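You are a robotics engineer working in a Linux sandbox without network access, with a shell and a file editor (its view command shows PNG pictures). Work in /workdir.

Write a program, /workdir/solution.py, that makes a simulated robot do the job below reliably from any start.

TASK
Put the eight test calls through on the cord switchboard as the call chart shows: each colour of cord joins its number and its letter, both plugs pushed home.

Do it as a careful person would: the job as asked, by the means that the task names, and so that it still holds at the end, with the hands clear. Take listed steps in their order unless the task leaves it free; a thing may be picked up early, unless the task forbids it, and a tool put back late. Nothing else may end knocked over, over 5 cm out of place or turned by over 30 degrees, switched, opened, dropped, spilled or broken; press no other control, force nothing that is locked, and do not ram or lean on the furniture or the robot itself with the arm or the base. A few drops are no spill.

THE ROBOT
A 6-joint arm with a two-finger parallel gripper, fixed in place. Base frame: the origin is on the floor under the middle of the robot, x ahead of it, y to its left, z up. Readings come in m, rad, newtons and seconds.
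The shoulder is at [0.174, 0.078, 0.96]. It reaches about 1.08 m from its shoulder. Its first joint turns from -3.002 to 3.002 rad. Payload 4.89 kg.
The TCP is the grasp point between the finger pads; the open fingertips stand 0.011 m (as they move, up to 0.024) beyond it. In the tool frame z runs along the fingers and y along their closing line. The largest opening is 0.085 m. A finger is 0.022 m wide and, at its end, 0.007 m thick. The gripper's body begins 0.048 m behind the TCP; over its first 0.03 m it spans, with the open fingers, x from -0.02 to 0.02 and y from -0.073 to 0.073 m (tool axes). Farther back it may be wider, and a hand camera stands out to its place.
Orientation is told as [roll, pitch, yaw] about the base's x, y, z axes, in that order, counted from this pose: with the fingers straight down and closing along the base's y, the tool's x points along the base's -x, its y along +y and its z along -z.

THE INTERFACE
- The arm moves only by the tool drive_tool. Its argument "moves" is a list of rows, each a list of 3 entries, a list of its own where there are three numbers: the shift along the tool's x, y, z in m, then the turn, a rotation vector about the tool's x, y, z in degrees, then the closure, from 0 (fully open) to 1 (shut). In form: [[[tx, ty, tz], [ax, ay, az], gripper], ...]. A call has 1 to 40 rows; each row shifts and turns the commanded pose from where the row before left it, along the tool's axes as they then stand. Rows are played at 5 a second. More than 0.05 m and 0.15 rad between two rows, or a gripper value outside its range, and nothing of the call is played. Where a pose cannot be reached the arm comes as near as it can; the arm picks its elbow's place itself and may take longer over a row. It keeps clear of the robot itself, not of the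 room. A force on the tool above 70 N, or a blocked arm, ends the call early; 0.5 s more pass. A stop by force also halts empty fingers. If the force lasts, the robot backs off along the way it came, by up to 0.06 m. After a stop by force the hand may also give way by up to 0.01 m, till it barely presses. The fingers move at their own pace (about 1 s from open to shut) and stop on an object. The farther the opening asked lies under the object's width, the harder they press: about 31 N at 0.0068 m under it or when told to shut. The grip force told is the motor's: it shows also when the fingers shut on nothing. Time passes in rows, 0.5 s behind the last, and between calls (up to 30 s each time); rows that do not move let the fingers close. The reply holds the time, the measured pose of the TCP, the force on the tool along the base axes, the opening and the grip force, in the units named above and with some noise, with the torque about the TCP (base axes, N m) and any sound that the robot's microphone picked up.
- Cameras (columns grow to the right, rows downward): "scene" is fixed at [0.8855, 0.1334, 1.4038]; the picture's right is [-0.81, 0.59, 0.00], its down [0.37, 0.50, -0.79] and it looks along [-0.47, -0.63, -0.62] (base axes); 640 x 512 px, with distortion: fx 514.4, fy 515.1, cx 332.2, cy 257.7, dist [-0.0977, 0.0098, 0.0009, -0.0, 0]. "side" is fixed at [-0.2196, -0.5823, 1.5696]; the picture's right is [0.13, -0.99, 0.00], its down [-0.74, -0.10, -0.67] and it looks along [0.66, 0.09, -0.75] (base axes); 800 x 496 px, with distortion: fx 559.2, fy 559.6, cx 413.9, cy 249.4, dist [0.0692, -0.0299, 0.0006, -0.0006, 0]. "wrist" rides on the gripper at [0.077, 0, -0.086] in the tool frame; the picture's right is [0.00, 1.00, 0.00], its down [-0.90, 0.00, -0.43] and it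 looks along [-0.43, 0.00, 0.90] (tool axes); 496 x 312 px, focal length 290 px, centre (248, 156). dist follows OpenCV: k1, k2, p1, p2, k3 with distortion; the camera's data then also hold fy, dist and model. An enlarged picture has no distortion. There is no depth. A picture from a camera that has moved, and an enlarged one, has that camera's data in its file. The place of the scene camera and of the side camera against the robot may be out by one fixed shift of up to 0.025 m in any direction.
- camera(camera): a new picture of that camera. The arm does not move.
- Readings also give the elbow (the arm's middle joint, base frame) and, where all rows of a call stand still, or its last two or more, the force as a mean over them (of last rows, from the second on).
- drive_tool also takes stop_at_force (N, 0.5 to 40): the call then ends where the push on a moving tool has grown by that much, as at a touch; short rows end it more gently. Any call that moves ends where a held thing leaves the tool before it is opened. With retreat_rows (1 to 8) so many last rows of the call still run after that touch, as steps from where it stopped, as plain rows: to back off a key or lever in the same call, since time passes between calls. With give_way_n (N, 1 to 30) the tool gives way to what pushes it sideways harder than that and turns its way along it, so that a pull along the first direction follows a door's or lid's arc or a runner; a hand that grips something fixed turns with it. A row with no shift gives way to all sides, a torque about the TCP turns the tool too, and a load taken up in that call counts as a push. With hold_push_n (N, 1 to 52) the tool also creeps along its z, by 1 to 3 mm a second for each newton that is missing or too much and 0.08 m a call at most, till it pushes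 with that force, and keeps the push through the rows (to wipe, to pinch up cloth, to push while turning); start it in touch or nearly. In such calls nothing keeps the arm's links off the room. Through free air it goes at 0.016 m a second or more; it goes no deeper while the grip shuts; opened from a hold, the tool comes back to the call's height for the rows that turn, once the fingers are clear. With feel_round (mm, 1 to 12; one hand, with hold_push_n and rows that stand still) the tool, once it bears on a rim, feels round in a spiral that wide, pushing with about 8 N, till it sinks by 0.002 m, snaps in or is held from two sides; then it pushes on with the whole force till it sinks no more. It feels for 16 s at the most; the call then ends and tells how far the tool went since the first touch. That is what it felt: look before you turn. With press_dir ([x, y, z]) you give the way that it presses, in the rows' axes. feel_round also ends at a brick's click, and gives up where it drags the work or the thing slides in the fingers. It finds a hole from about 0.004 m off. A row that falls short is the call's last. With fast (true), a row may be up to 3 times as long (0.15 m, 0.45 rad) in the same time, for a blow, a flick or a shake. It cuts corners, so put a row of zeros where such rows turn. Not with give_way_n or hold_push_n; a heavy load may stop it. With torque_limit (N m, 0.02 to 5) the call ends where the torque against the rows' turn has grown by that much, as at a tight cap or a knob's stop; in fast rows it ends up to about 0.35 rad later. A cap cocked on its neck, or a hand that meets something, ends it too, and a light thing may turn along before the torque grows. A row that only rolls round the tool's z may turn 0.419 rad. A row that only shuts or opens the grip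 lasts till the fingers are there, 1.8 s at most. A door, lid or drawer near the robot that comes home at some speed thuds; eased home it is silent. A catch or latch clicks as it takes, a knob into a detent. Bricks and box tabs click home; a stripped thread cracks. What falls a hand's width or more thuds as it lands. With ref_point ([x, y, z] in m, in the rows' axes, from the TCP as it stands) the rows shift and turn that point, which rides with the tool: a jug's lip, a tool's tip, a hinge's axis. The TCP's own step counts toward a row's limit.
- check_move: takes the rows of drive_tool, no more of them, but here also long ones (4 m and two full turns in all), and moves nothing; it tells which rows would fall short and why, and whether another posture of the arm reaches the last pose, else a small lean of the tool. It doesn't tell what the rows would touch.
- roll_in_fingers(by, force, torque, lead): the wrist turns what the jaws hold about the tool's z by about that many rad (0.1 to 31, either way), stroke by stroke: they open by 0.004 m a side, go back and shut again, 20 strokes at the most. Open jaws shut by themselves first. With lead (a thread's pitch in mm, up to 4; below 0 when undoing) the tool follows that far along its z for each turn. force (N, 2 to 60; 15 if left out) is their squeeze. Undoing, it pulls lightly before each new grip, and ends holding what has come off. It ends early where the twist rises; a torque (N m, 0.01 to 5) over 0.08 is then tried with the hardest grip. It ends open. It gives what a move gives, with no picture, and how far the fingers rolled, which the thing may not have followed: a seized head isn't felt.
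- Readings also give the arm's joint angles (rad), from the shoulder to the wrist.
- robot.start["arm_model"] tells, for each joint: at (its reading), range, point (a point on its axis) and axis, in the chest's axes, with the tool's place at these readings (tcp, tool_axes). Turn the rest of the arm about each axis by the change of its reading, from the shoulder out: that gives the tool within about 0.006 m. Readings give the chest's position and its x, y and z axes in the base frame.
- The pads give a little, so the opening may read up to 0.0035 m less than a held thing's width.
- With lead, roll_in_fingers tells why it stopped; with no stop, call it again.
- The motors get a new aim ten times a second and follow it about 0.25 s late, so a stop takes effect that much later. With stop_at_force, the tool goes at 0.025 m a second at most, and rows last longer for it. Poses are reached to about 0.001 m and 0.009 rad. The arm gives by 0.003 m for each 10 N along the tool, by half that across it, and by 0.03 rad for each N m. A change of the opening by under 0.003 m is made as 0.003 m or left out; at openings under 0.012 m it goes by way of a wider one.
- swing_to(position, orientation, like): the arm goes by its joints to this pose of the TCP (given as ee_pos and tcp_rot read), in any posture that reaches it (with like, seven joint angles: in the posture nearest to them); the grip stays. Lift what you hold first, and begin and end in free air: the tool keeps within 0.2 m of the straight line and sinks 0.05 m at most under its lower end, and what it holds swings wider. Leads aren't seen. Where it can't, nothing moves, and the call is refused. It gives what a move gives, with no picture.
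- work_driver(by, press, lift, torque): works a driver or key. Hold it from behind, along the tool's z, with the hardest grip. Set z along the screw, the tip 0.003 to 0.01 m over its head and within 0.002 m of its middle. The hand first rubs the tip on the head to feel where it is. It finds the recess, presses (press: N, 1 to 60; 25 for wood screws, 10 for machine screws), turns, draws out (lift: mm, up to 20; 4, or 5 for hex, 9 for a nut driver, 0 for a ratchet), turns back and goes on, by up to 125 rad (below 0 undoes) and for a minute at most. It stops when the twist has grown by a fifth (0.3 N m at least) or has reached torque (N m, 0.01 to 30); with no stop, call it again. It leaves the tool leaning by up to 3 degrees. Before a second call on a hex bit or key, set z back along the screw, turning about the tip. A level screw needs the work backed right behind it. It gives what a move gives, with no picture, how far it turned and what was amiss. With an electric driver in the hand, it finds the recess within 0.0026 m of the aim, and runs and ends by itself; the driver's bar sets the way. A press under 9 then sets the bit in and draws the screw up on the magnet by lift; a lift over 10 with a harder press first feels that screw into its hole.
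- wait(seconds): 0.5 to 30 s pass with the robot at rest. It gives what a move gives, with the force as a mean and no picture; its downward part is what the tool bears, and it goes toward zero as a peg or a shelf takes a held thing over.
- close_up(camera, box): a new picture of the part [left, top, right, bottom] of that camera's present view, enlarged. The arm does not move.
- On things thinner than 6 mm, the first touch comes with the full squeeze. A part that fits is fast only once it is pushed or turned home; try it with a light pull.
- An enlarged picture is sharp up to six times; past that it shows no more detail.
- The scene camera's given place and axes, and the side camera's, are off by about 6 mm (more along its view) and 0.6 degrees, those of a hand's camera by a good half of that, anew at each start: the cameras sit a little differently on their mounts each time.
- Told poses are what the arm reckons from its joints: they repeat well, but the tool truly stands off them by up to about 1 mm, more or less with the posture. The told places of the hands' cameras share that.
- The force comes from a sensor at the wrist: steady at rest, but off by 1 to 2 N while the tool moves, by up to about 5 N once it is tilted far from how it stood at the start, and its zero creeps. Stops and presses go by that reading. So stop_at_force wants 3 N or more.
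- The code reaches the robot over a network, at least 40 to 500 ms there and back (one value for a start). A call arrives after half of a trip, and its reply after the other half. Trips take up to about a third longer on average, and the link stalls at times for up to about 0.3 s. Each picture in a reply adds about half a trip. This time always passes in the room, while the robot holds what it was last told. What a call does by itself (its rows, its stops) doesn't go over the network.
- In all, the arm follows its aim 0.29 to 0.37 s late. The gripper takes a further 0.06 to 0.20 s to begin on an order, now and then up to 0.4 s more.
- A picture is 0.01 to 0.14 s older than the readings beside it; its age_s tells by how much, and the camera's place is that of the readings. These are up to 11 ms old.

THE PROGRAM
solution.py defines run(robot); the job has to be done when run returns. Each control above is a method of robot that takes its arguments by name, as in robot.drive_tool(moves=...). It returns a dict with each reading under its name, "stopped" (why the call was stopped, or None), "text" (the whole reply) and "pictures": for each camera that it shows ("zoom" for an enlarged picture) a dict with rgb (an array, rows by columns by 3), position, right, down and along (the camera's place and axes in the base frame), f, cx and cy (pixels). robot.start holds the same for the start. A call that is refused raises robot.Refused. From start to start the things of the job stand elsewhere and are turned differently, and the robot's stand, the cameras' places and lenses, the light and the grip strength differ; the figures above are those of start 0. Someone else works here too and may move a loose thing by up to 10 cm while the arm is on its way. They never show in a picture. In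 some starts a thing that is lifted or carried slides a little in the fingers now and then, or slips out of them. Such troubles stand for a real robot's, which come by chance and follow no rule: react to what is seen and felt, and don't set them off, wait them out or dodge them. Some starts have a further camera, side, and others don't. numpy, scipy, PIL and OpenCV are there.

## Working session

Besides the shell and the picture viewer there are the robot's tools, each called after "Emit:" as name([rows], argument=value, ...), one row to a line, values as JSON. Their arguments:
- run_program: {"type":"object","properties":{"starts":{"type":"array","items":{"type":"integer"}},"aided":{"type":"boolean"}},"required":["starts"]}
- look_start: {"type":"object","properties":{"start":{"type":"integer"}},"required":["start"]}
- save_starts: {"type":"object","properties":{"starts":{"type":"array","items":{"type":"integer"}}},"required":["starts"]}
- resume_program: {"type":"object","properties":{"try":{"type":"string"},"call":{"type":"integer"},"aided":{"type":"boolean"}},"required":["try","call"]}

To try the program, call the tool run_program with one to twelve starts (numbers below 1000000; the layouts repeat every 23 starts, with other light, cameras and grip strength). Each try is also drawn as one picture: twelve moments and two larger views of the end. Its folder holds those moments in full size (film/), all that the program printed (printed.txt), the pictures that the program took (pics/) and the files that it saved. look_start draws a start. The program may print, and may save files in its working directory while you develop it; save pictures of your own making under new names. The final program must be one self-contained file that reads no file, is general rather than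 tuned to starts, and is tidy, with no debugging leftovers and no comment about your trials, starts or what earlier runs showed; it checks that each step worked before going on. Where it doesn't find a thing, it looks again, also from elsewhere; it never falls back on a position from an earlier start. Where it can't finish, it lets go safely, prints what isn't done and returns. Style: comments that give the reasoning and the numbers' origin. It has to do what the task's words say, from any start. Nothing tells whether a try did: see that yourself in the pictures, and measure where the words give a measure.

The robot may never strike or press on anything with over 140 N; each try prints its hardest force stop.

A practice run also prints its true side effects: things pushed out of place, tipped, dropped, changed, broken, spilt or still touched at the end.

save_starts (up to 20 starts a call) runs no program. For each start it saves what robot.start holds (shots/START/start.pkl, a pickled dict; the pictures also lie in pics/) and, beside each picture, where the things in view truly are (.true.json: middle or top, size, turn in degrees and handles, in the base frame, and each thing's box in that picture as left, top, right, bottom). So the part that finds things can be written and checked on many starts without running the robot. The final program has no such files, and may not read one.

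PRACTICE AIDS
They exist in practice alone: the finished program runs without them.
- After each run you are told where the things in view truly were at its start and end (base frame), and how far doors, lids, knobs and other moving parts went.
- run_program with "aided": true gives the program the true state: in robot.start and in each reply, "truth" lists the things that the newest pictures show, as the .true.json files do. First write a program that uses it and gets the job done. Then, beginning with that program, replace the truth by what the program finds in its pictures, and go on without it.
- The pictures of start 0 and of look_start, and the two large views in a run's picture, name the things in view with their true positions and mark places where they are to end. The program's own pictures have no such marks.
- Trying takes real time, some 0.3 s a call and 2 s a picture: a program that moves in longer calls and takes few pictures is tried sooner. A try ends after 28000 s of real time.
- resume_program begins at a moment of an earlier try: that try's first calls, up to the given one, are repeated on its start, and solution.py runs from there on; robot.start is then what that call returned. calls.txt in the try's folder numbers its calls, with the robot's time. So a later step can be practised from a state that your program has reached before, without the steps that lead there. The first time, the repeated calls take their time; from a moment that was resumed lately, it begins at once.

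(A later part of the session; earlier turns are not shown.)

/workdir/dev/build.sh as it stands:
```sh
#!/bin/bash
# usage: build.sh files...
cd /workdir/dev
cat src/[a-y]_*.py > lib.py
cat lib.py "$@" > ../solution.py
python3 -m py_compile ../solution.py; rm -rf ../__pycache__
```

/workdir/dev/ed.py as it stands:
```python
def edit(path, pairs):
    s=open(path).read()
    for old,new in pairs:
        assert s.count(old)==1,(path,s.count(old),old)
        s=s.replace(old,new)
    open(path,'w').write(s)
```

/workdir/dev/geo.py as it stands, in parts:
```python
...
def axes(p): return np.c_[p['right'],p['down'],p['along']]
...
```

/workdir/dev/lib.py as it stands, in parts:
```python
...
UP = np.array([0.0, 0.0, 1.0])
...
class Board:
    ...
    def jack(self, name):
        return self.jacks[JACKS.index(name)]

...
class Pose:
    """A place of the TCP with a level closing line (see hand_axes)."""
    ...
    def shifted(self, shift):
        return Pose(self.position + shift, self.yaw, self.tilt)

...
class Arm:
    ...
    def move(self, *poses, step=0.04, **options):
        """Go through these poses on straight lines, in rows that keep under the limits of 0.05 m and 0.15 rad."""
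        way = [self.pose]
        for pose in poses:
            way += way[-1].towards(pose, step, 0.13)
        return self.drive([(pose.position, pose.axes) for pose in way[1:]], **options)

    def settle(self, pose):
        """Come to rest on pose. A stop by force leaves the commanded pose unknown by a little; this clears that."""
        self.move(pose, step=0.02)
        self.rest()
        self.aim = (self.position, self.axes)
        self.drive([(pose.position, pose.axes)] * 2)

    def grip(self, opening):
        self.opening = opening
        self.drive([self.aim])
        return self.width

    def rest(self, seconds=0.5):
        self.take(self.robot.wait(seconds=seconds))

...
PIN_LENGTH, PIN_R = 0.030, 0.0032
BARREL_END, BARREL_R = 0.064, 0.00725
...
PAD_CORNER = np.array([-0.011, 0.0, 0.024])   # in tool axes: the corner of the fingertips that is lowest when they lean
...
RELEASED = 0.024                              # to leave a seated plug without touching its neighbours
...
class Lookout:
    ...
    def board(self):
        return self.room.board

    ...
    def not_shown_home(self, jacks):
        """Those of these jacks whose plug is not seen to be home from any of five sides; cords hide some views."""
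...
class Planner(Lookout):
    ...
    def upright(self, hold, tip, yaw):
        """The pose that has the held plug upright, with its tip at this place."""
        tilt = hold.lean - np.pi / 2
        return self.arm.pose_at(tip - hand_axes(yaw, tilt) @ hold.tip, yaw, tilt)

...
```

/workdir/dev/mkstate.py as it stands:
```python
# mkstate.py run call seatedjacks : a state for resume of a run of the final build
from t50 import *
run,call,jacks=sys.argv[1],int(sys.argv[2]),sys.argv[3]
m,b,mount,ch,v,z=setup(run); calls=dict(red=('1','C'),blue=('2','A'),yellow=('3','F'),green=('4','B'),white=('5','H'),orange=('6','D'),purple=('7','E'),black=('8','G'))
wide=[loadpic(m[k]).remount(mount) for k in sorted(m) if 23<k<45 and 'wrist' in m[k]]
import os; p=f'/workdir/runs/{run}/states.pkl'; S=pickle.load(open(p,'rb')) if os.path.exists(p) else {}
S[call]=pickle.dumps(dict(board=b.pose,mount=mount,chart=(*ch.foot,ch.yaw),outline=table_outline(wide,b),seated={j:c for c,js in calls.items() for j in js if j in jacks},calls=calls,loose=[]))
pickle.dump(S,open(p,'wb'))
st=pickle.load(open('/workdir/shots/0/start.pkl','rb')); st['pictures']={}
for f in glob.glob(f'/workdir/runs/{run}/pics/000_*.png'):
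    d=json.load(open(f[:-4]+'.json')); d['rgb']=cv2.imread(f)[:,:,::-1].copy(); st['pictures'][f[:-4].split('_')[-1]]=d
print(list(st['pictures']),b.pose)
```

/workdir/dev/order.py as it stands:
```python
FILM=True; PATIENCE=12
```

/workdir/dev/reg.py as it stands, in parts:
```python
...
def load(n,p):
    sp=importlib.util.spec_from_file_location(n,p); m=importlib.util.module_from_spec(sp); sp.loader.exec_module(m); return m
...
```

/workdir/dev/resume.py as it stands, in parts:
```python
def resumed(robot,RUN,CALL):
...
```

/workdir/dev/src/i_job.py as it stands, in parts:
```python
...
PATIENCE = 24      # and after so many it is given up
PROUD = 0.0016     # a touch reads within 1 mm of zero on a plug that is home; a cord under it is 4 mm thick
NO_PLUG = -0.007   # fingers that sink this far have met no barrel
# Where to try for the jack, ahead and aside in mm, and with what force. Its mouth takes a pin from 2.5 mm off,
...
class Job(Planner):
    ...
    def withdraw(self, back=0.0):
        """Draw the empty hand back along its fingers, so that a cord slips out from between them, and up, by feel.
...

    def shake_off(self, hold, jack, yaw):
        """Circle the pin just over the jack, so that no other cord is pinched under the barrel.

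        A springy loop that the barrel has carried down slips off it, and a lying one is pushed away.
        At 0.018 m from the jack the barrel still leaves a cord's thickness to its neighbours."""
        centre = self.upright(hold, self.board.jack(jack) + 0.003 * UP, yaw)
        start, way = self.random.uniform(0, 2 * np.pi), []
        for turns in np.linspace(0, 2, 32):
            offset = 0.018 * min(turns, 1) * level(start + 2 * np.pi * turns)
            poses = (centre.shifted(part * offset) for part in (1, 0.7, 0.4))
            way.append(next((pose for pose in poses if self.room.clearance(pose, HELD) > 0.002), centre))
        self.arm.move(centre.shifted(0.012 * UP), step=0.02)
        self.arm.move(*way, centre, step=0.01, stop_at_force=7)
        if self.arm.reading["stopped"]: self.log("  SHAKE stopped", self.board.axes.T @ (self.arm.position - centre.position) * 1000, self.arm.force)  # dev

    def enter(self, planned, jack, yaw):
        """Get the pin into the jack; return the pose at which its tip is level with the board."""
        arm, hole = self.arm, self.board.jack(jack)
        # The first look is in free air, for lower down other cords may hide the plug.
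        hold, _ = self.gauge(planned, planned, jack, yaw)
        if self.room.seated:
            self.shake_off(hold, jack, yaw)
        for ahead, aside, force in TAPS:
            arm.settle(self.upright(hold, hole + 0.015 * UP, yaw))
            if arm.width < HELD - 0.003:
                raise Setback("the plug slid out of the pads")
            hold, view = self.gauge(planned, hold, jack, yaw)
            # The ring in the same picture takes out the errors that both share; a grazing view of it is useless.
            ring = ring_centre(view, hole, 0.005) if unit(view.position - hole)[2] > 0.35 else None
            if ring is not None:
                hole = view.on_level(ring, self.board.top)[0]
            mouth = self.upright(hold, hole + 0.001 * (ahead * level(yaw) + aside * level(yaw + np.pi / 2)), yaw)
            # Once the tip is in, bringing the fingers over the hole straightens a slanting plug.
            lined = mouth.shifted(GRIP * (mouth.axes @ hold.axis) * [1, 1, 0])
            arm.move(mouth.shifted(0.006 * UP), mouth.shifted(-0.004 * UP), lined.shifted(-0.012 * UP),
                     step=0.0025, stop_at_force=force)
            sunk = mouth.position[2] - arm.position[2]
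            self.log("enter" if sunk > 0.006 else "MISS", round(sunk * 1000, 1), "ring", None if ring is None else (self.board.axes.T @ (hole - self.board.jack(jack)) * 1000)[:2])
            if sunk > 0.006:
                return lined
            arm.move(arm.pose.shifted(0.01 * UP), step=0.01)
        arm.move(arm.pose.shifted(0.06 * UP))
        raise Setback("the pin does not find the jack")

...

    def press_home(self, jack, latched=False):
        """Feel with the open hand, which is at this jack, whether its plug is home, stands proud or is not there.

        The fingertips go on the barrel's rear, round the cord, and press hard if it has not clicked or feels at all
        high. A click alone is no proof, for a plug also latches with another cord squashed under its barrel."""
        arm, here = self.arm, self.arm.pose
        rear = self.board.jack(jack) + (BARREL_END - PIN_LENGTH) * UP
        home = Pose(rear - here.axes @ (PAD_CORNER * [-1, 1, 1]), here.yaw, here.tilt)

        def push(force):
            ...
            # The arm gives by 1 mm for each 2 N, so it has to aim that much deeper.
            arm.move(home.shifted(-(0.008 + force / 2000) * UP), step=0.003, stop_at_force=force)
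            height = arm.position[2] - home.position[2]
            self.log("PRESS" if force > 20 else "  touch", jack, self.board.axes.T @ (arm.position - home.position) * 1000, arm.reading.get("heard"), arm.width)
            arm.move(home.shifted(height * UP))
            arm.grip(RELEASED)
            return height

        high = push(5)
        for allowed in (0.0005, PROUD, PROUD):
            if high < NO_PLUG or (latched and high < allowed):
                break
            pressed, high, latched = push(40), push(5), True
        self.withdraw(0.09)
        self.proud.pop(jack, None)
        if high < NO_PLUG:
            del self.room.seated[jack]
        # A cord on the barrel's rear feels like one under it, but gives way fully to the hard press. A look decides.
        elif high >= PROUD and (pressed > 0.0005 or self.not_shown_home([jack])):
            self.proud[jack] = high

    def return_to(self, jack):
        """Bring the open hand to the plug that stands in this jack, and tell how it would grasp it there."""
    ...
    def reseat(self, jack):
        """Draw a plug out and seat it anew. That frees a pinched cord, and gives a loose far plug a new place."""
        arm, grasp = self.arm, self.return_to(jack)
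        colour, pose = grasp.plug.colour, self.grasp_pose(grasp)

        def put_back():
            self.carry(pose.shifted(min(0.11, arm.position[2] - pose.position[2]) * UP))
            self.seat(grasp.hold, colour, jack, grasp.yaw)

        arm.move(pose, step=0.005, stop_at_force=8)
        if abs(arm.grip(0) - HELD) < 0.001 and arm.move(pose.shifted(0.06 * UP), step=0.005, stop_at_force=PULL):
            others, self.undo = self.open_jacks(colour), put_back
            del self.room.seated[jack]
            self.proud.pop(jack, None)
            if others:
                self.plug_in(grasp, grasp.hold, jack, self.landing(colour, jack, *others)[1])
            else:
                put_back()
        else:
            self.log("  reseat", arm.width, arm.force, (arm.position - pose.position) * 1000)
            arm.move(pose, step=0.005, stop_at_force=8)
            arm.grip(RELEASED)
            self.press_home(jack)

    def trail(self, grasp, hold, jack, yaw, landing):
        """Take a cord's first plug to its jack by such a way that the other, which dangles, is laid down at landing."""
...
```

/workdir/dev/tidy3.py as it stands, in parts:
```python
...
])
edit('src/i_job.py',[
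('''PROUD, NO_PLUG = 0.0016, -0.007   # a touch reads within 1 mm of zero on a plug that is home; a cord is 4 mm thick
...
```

View /workdir/dev/m0.png

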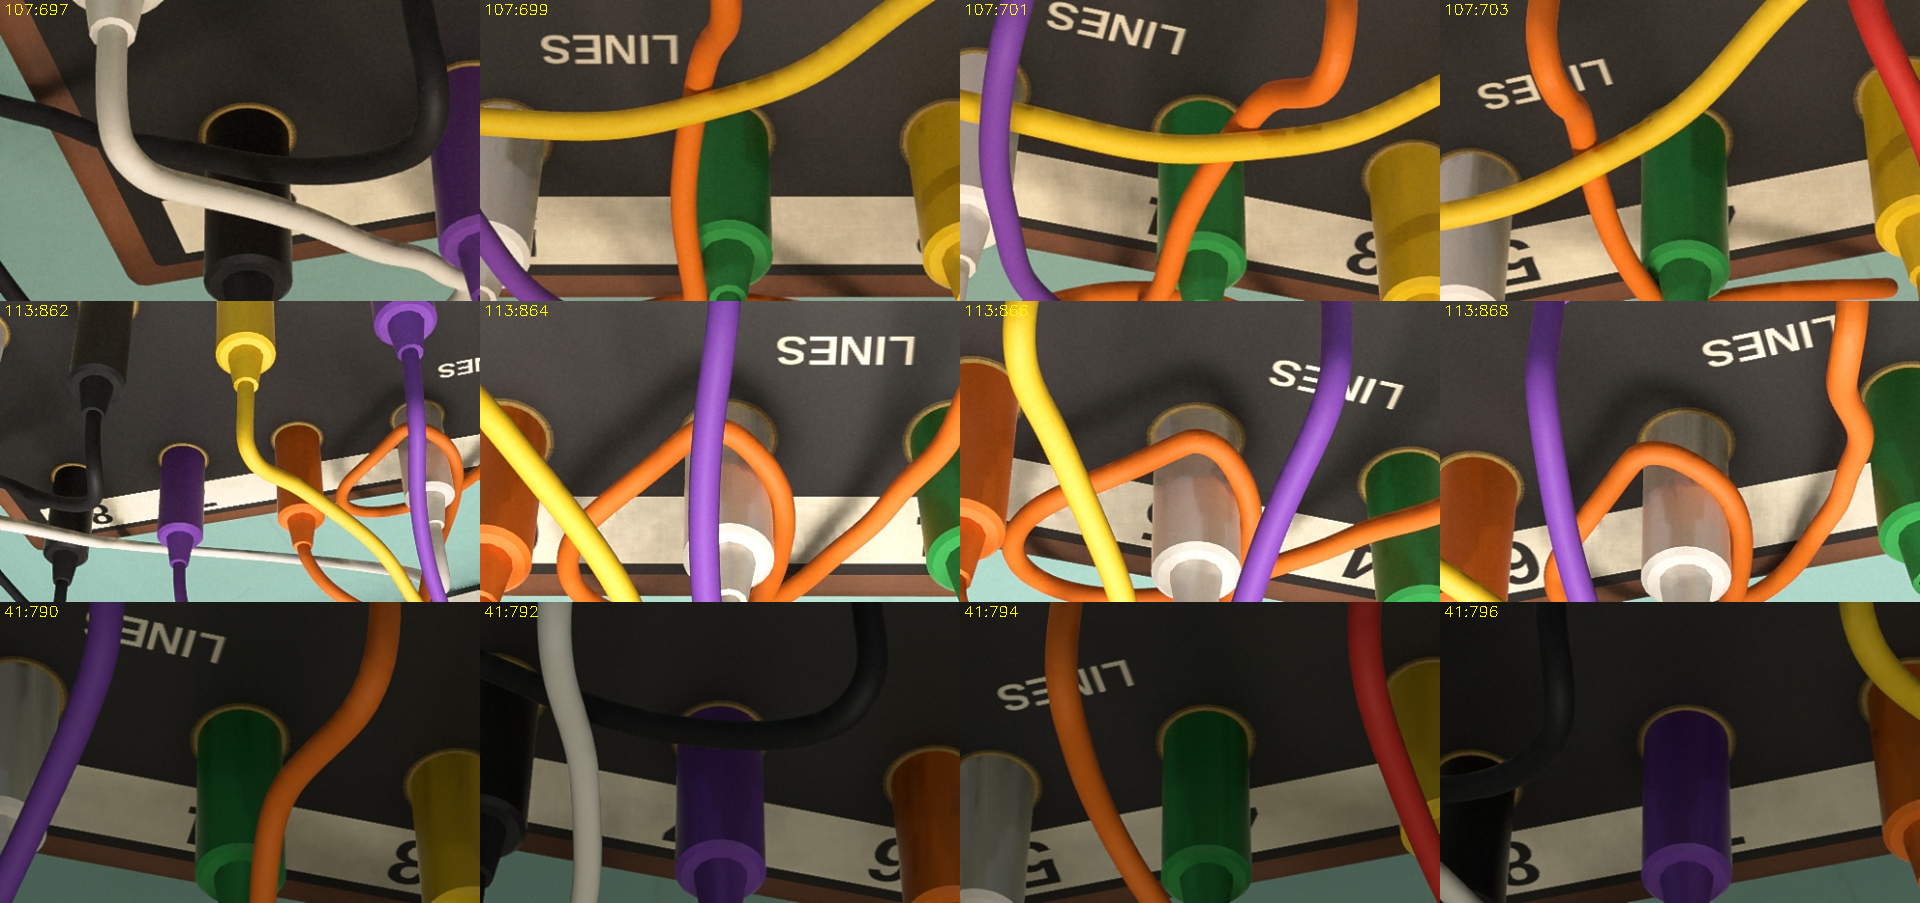

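Emit:
save_starts(starts=[114,115,119,122])

```text
shots/114: start.pkl, pics/000_scene.true.json, pics/000_wrist.true.json, pics/000_side.true.json
shots/115: start.pkl, pics/000_scene.true.json, pics/000_wrist.true.json, pics/000_side.true.json
shots/119: start.pkl, pics/000_scene.true.json, pics/000_wrist.true.json, pics/000_side.true.json
shots/122: start.pkl, pics/000_scene.true.json, pics/000_wrist.true.json, pics/000_side.true.json
```

```bash
cd /workdir/dev && rm -rf src_036 && cp -r src src_036 && sed -i '/^st=pickle.load/,$d' mkstate.py && cat >> mkstate.py <<'EOF'
import shutil; shutil.copy(f"/workdir/shots/{run.split('start')[1]}/start.pkl",f'/workdir/runs/{run}/start.pkl'); print(b.pose,mount)
EOF
python3 mkstate.py 037_start115 775 12345678ABCDEFGH; python3 mkstate.py 037_start119 596 2A3F4B5H7E8G; python3 mkstate.py 037_start119 670 2A3F4B5H7E8G6;  python3 mkstate.py 037_start119 871 2A3F4B5H7E8G61C; python3 - <<'EOF'
from ed import edit
edit('src/i_job.py',[
('''PROUD = 0.0016     # a touch reads within 1 mm of zero on a plug that is home; a cord under it is 4 mm thick
''','''PROUD = 0.0006     # a touch seldom reads more on a plug that is home
'''),
('''    def shake_off(self, hold, jack, yaw):
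        """Circle the pin just over the jack, so that no other cord is pinched under the barrel.
''','''    def shake_off(self, mouth):
        """Circle the pin just over the jack's mouth, so that no other cord is pinched under the barrel.
'''),
('''        centre = self.upright(hold, self.board.jack(jack) + 0.003 * UP, yaw)
''','''        centre = mouth.shifted(0.003 * UP)
'''),
('''        self.arm.move(centre.shifted(0.012 * UP), step=0.02)
        self.arm.move(*way, centre, step=0.01, stop_at_force=7)
        if self.arm.reading["stopped"]: self.log("  SHAKE stopped", self.board.axes.T @ (self.arm.position - centre.position) * 1000, self.arm.force)  # dev
''','''        if not self.arm.move(*way, centre, step=0.01, stop_at_force=7):
            self.log("  SHAKE stopped", self.board.axes.T @ (self.arm.position - centre.position) * 1000, self.arm.force)
            self.arm.settle(centre.shifted(0.003 * UP))
'''),
('''        if self.room.seated:
            self.shake_off(hold, jack, yaw)
''',''),
('''            arm.move(mouth.shifted(0.006 * UP), mouth.shifted(-0.004 * UP), lined.shifted(-0.012 * UP),
''','''            # This comes last, for a loop would slip back under the barrel if that rose again.
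            if self.room.seated:
                self.shake_off(mouth)
            arm.move(mouth.shifted(0.003 * UP), mouth.shifted(-0.004 * UP), lined.shifted(-0.012 * UP),
'''),
('''    def press_home(self, jack, latched=False):
''','''    def press_home(self, jack, latched=False, looked=False):
'''),
('''        high = push(5)
        for allowed in (0.0005, PROUD, PROUD):
            if high < NO_PLUG or (latched and high < allowed):
                break
            pressed, high, latched = push(40), push(5), True
''','''        first = high = push(5)
        for _ in range(2):
            if high < NO_PLUG or (latched and high < PROUD):
                break
            push(40)
            high, latched = push(5), True
'''),
('''        # A cord on the barrel's rear feels like one under it, but gives way fully to the hard press. A look decides.
        elif high >= PROUD and (pressed > 0.0005 or self.not_shown_home([jack])):
''','''        # A cord on the barrel feels like one under it, and that stays squashed for a while after the hard press.
        # So a plug that has felt high counts as home only if a look shows it so; looked means that one has not.
        elif max(first, high) >= PROUD and (looked or self.not_shown_home([jack])):
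'''),
('''                        self.press_home(jack)
                    inspected = True
''','''                        self.press_home(jack, latched=True, looked=True)
                    inspected = True
'''),
])
EOF
cat > exp40.py <<'EOF'
def run(robot):
    self=resumed(robot,'037_start115',775); arm=self.arm; jack='E'
    self.return_to(jack); here=arm.pose
    rear = self.board.jack(jack) + (BARREL_END - PIN_LENGTH) * UP
    home = Pose(rear - here.axes @ (PAD_CORNER * [-1, 1, 1]), here.yaw, here.tilt)
    def push(force):
        arm.settle(home.shifted(0.016 * UP)); arm.grip(0.0085)
        arm.move(home.shifted(-(0.008 + force / 2000) * UP), step=0.003, stop_at_force=force)
        height = arm.position[2] - home.position[2]; print(force,round(height*1000,2),arm.force,arm.reading['t'])
        arm.move(home.shifted(height * UP)); arm.grip(RELEASED)
    push(5); push(40); push(5); arm.rest(10); push(5); arm.rest(30); push(5); push(40); self.withdraw(0.09)
    print(self.not_shown_home([jack]))
    self.proud[jack]=0.002
    for k in range(3):
        self.reseat(jack); print(self.proud,self.not_shown_home([jack]))
        if not self.proud: break
    print(open('log.txt').read())
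EOF
./build.sh order.py dbg.py resume.py exp40.py
```

```text
[ 0.5072 -0.5767  0.8006  0.5067] [-0.0016 -0.001  -0.0074  0.0023  0.0032  0.0101]
[ 0.4152 -0.4214  0.8002  0.656 ] [-0.0002  0.0003 -0.0059  0.0034 -0.0001  0.0036]
[ 0.4152 -0.4214  0.8002  0.656 ] [-0.0002  0.0003 -0.0059  0.0034 -0.0001  0.0036]
[ 0.4152 -0.4214  0.8002  0.656 ] [-0.0002  0.0003 -0.0059  0.0034 -0.0001  0.0036]
```

Emit:
resume_program(try="037_start115", call=775)

```text
start 115: the program ran to its end; ended at 2154 s after 75 calls; force stops 1, the hardest at 70 N; side effects: none; picture: runs/039_start115/film.png
truly, at the start (base frame, m): red patch cord middle [0.185, -0.786, 0.743]; red patch plug middle [0.265, -0.692, 0.747], turned -51.0 degrees; red patch plug middle [0.293, -0.726, 0.747], turned 130.0 degrees; blue patch cord middle [0.791, -0.313, 0.743]; blue patch plug middle [0.687, -0.381, 0.747], turned 133.0 degrees; blue patch plug middle [0.717, -0.413, 0.747], turned 134.0 degrees; yellow patch cord middle [0.311, -0.925, 0.743]; yellow patch plug middle [0.372, -0.816, 0.747], turned 141.0 degrees; yellow patch plug middle [0.406, -0.844, 0.747], turned -39.0 degrees; green patch cord middle [0.669, -0.201, 0.743]; green patch plug middle [0.568, -0.272, 0.747], turned -45.0 degrees; green patch plug middle [0.599, -0.303, 0.747], turned 135.0 degrees; white patch cord middle [0.845, -0.373, 0.743]; white patch plug middle [0.773, -0.474, 0.747], turned -26.0 degrees; white patch plug middle [0.813, -0.493, 0.747], turned 155.0 degrees; orange patch cord middle [0.259, -0.847, 0.743]
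truly, at the end (base frame, m): red patch cord middle [0.589, -0.585, 0.848]; red patch plug middle [0.543, -0.517, 0.807], turned 29.0 degrees; red patch plug middle [0.647, -0.539, 0.807], turned -62.0 degrees; blue patch cord middle [0.652, -0.54, 0.826]; blue patch plug middle [0.612, -0.559, 0.807], turned -21.0 degrees; blue patch plug middle [0.613, -0.478, 0.807], turned 117.0 degrees; yellow patch cord middle [0.51, -0.629, 0.856]; yellow patch plug middle [0.577, -0.578, 0.807], turned -67.0 degrees; yellow patch plug middle [0.438, -0.575, 0.807], turned -151.0 degrees; green patch cord middle [0.604, -0.581, 0.854]; green patch plug middle [0.542, -0.598, 0.807], turned 68.0 degrees; green patch plug middle [0.578, -0.498, 0.807], turned 118.0 degrees; white patch cord middle [0.475, -0.599, 0.84]; white patch plug middle [0.507, -0.617, 0.807], turned -26.0 degrees; white patch plug middle [0.368, -0.614, 0.807], turned 123.0 degrees; orange patch cord middle [0.533, -0.613, 0.826]
5 3.37 [ 1.6 -1.1  0.7] 1981.0
40 0.77 [ 1.5 -0.3  7. ] 1992.6
5 1.37 [ 2.7 -1.3  0.6] 2003.2
5 1.57 [ 2.9 -1.   1.2] 2024.2
5 1.67 [ 1.9 -0.4  1. ] 2065.2
40 0.57 [1.2 0.  7.4] 2076.8
[]
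{} []
[824 t2093] doubtful [] of 1
   call 829 None  pop [2.3, -1.2, -1.6] 0.0149
[831 t2107]   gauge [0.81] [-0.14, 0.54, 2.27] nod 1.5
[835 t2112]   gauge [0.76] [0.05, 0.65, 2.33] nod 1.5
[837 t2125] enter 11.2 ring [-0.07, 0.08]
[838 t2127] push 31.2 29 snap lean 50
[845 t2138]   touch E [0.08, 0.03, 0.17] None 0.0083
[850 t2153] doubtful [] of 1
```

```bash
cd /workdir/dev && python3 - <<'EOF'
from ed import edit
edit('src/i_job.py',[
('''PROUD = 0.0006     # a touch seldom reads more on a plug that is home
''','''PROUD = 0.0009     # a touch reads within 0.8 mm of zero on a plug that is home, and 1.3 mm or more on a squashed cord
'''),
('''    def press_home(self, jack, latched=False, looked=False):
''','''    def press_home(self, jack, latched=False, looks_proud=False):
'''),
('''        first = high = push(5)
        for _ in range(2):
            if high < NO_PLUG or (latched and high < PROUD):
                break
            push(40)
            high, latched = push(5), True
''','''        first = high = push(5)
        for allowed in (PROUD / 2, PROUD, PROUD):
            if high < NO_PLUG or (latched and high < allowed):
                break
            pressed, high, latched = push(40), push(5), True
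'''),
('''        # A cord on the barrel feels like one under it, and that stays squashed for a while after the hard press.
        # So a plug that has felt high counts as home only if a look shows it so; looked means that one has not.
        elif max(first, high) >= PROUD and (looked or self.not_shown_home([jack])):
''','''        # A plug that has risen again since it was pressed would do so once more.
        elif looks_proud and first >= PROUD:
            self.proud[jack] = high
        # A cord on the barrel's rear feels like one under it, but gives way fully to the hard press. A look decides.
        elif high >= PROUD and (pressed > PROUD / 3 or self.not_shown_home([jack])):
'''),
('latched=True, looked=True)','latched=True, looks_proud=True)'),
])
EOF
ls col | wc -l; cat t50.out | cut -c1-300; pgrep -f t50.py | wc -l; cat > t51.py <<'EOF'
from devutil import *
names=['red','blue','yellow','green','white','orange','purple','black']
def hsv(c): return cv2.cvtColor(np.float32([[c]])/255,cv2.COLOR_RGB2HSV)[0,0]
for f in sorted(glob.glob('col/*.pkl')):
    d=pickle.load(open(f,'rb')); paper=np.median(d['bars'][:,1],0); s='%s pap %s |'%(f[13:-4],paper.round().astype(int).tolist())
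    for i,n in enumerate(names):
        if n in('white','black'): continue
        h=[(hsv(o[3])[0]+30)%360-30 for o in d['obs'] if o[1]==n]
        s+=' %s %.0f:%s'%(n[0],(hsv(d['bars'][i,0])[0]+30)%360-30,'%.0f..%.0f'%(min(h),max(h)) if h else '-')
    print(s)
EOF
python3 t51.py
```

```text
35
[('035_start32', 112), ('035_start40', 111), ('035_start41', 112), ('035_start42', 113), ('035_start43', 112), ('035_start44', 76), ('035_start45', 112), ('035_start46', 112), ('035_start47', 111), ('035_start50', 112), ('035_start58', 111), ('035_start60', 111), ('036_start100', 112), ('036_start10
0
32 pap [200, 195, 175] | r 4:-1..4 b 221:220..223 y 49:47..48 g 131:124..132 o 24:21..25 p 272:271..275
40 pap [169, 171, 157] | r 3:-1..4 b 221:221..223 y 50:48..50 g 134:129..132 o 25:22..24 p 266:265..271
41 pap [114, 111, 99] | r 4:-0..3 b 222:220..222 y 48:45..47 g 131:129..134 o 24:21..24 p 270:267..272
42 pap [184, 191, 180] | r 2:-2..3 b 222:220..222 y 52:49..51 g 135:131..135 o 25:23..32 p 264:260..264
43 pap [173, 172, 156] | r 3:-1..4 b 222:211..223 y 49:46..47 g 133:124..127 o 24:22..25 p 270:271..274
44 pap [172, 175, 177] | r -0:-4..1 b 223:221..224 y 50:48..52 g 140:136..138 o 23:21..26 p 262:262..265
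45 pap [193, 194, 175] | r 3:1..6 b 221:221..222 y 50:48..51 g 133:129..133 o 25:22..25 p 269:267..270
46 pap [184, 179, 166] | r 3:-4..3 b 223:221..222 y 47:46..58 g 133:128..131 o 23:21..26 p 270:272..275
47 pap [144, 142, 129] | r 3:3..5 b 222:221..223 y 48:44..47 g 132:119..128 o 23:21..23 p 268:274..280
50 pap [199, 193, 173] | r 4:-1..5 b 221:221..222 y 48:45..56 g 130:123..127 o 24:22..27 p 271:273..276
58 pap [196, 186, 157] | r 5:1..7 b 220:219..222 y 47:50..59 g 125:121..125 o 25:23..27 p 279:281..284
60 pap [187, 189, 180] | r 2:-3..2 b 222:220..222 y 50:48..57 g 136:134..138 o 24:22..28 p 265:264..268
100 pap [174, 171, 152] | r 4:1..5 b 221:219..223 y 49:50..57 g 131:126..131 o 24:22..27 p 272:272..276
101 pap [164, 155, 136] | r 4:-1..5 b 222:221..223 y 46:43..46 g 129:118..124 o 23:18..23 p 276:278..285
102 pap [160, 163, 162] | r 1:-2..0 b 223:224..225 y 50:48..50 g 138:132..139 o 23:21..23 p 262:261..263
103 pap [223, 224, 201] | r 4:2..5 b 220:220..221 y 50:48..54 g 132:122..133 o 25:23..25 p 269:269..272
104 pap [175, 169, 151] | r 4:-0..9 b 222:221..223 y 47:45..47 g 129:126..129 o 24:21..23 p 272:272..278
105 pap [197, 187, 163] | r 4:-1..6 b 221:219..222 y 47:45..59 g 128:126..129 o 24:22..26 p 276:278..283
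106 pap [197, 191, 177] | r 2:-4..3 b 222:221..222 y 48:42..60 g 133:129..132 o 23:21..27 p 270:270..274
107 pap [200, 183, 159] | r 4:-1..6 b 222:222..223 y 45:42..45 g 128:122..126 o 22:19..21 p 281:280..283
108 pap [188, 180, 165] | r 3:-0..3 b 223:222..225 y 47:45..47 g 133:116..128 o 22:20..23 p 273:273..276
109 pap [205, 204, 186] | r 3:-2..4 b 221:221..222 y 49:47..49 g 133:129..136 o 25:21..25 p 269:264..270
110 pap [175, 173, 158] | r 3:1..4 b 222:220..222 y 49:46..47 g 132:125..130 o 23:21..24 p 269:268..274
111 pap [154, 150, 131] | r 4:2..5 b 222:212..222 y 48:44..46 g 130:125..129 o 23:21..32 p 272:268..273
112 pap [175, 175, 155] | r 4:-0..5 b 221:220..223 y 50:47..49 g 132:117..122 o 24:22..24 p 271:274..279
113 pap [187, 178, 160] | r 3:0..4 b 222:221..223 y 47:45..50 g 130:126..129 o 23:22..25 p 273:275..278
114 pap [141, 174, 178] | r -0:-5..3 b 221:202..247 y 65:62..66 g 145:139..144 o 29:24..29 p 250:252..254
115 pap [244, 236, 213] | r 3:-0..3 b 221:220..221 y 50:46..55 g 131:126..129 o 27:21..26 p 272:271..275
116 pap [177, 177, 166] | r 2:-1..4 b 222:221..222 y 50:47..53 g 134:128..136 o 24:21..26 p 266:268..271
117 pap [186, 181, 174] | r 1:-2..1 b 223:221..224 y 47:46..52 g 135:134..136 o 23:22..25 p 267:266..267
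118 pap [206, 189, 165] | r 4:-1..5 b 223:219..224 y 45:42..45 g 126:118..123 o 23:20..23 p 280:282..285
119 pap [228, 231, 213] | r 3:2..4 b 221:221..222 y 51:48..59 g 133:132..139 o 25:23..28 p 266:268..269
120 pap [179, 180, 171] | r 2:-2..3 b 222:221..222 y 50:47..52 g 135:130..133 o 24:22..29 p 266:268..269
121 pap [127, 131, 125] | r 2:1..6 b 222:221..223 y 51:48..50 g 135:134..137 o 24:20..25 p 264:259..264
122 pap [183, 179, 167] | r 3:-3..3 b 222:220..223 y 48:45..47 g 134:117..124 o 24:20..24 p 271:270..274
```

```bash
cd /workdir/dev; ls; wc -l src/*; cat build.sh final.py
```

```text
bound.pkl
build.sh
cmp.py
col
dbg.py
devutil.py
ed.py
exp1.py
exp10.py
exp11.py
exp12.py
exp13.py
exp14.py
exp15.py
exp16.py
exp2.py
exp3.py
exp4.py
exp40.py
exp5.py
exp6.py
exp7.py
exp8.py
exp9.py
expcfg.py
expcommon.py
fin.py
final.py
final_036.py
gb.npz
geo.py
held.py
heldfit.pkl
hover.pkl
lib.py
m0.png
m1.png
m2.png
m4.png
mkstate.py
montage.py
old
order.py
pm.py
reg.py
resume.py
seq.py
src
src_035
src_036
t1.py
t10.py
t11.py
t12.py
t13.py
t14.py
t15.py
t16.py
t17.py
t18.py
t19.py
t2.py
t20.py
t21.py
t22.py
t23.py
t24.py
t25.py
t26.py
t3.py
t30.py
t31.py
t32.py
t33.py
t34.py
t35.py
t36.py
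t37.py
t38.py
t4.py
t40.py
t41.py
t42.py
t43.py
t44.py
t45.py
t46.py
t5.py
t50.out
t50.py
t51.py
t6.py
t7.py
t8.py
t9.py
tidy1.py
tidy2.py
tidy3.py
tiles.pkl
tr.sh
   142 src/a_head.py
   160 src/b_board.py
   181 src/c_arm.py
   363 src/d_plug.py
    89 src/e_chart.py
   180 src/f_room.py
   255 src/g_lookout.py
   184 src/h_plan.py
   408 src/i_job.py
  1962 total
#!/bin/bash
# usage: build.sh files...
cd /workdir/dev
cat src/[a-y]_*.py > lib.py
cat lib.py "$@" > ../solution.py
python3 -m py_compile ../solution.py; rm -rf ../__pycache__
#!/usr/bin/env python3
"""strip dev lines: final.py srcdir out"""
import sys,glob,re
txt=''.join(open(f).read() for f in sorted(glob.glob(sys.argv[1]+'/[a-y]_*.py')))
out=[l for l in txt.split('\n') if not (l.strip().startswith(('self.log(','self.film(')) or l.rstrip().endswith('# dev'))]
open(sys.argv[2],'w').write('\n'.join(out).rstrip('\n')+'\n')
```

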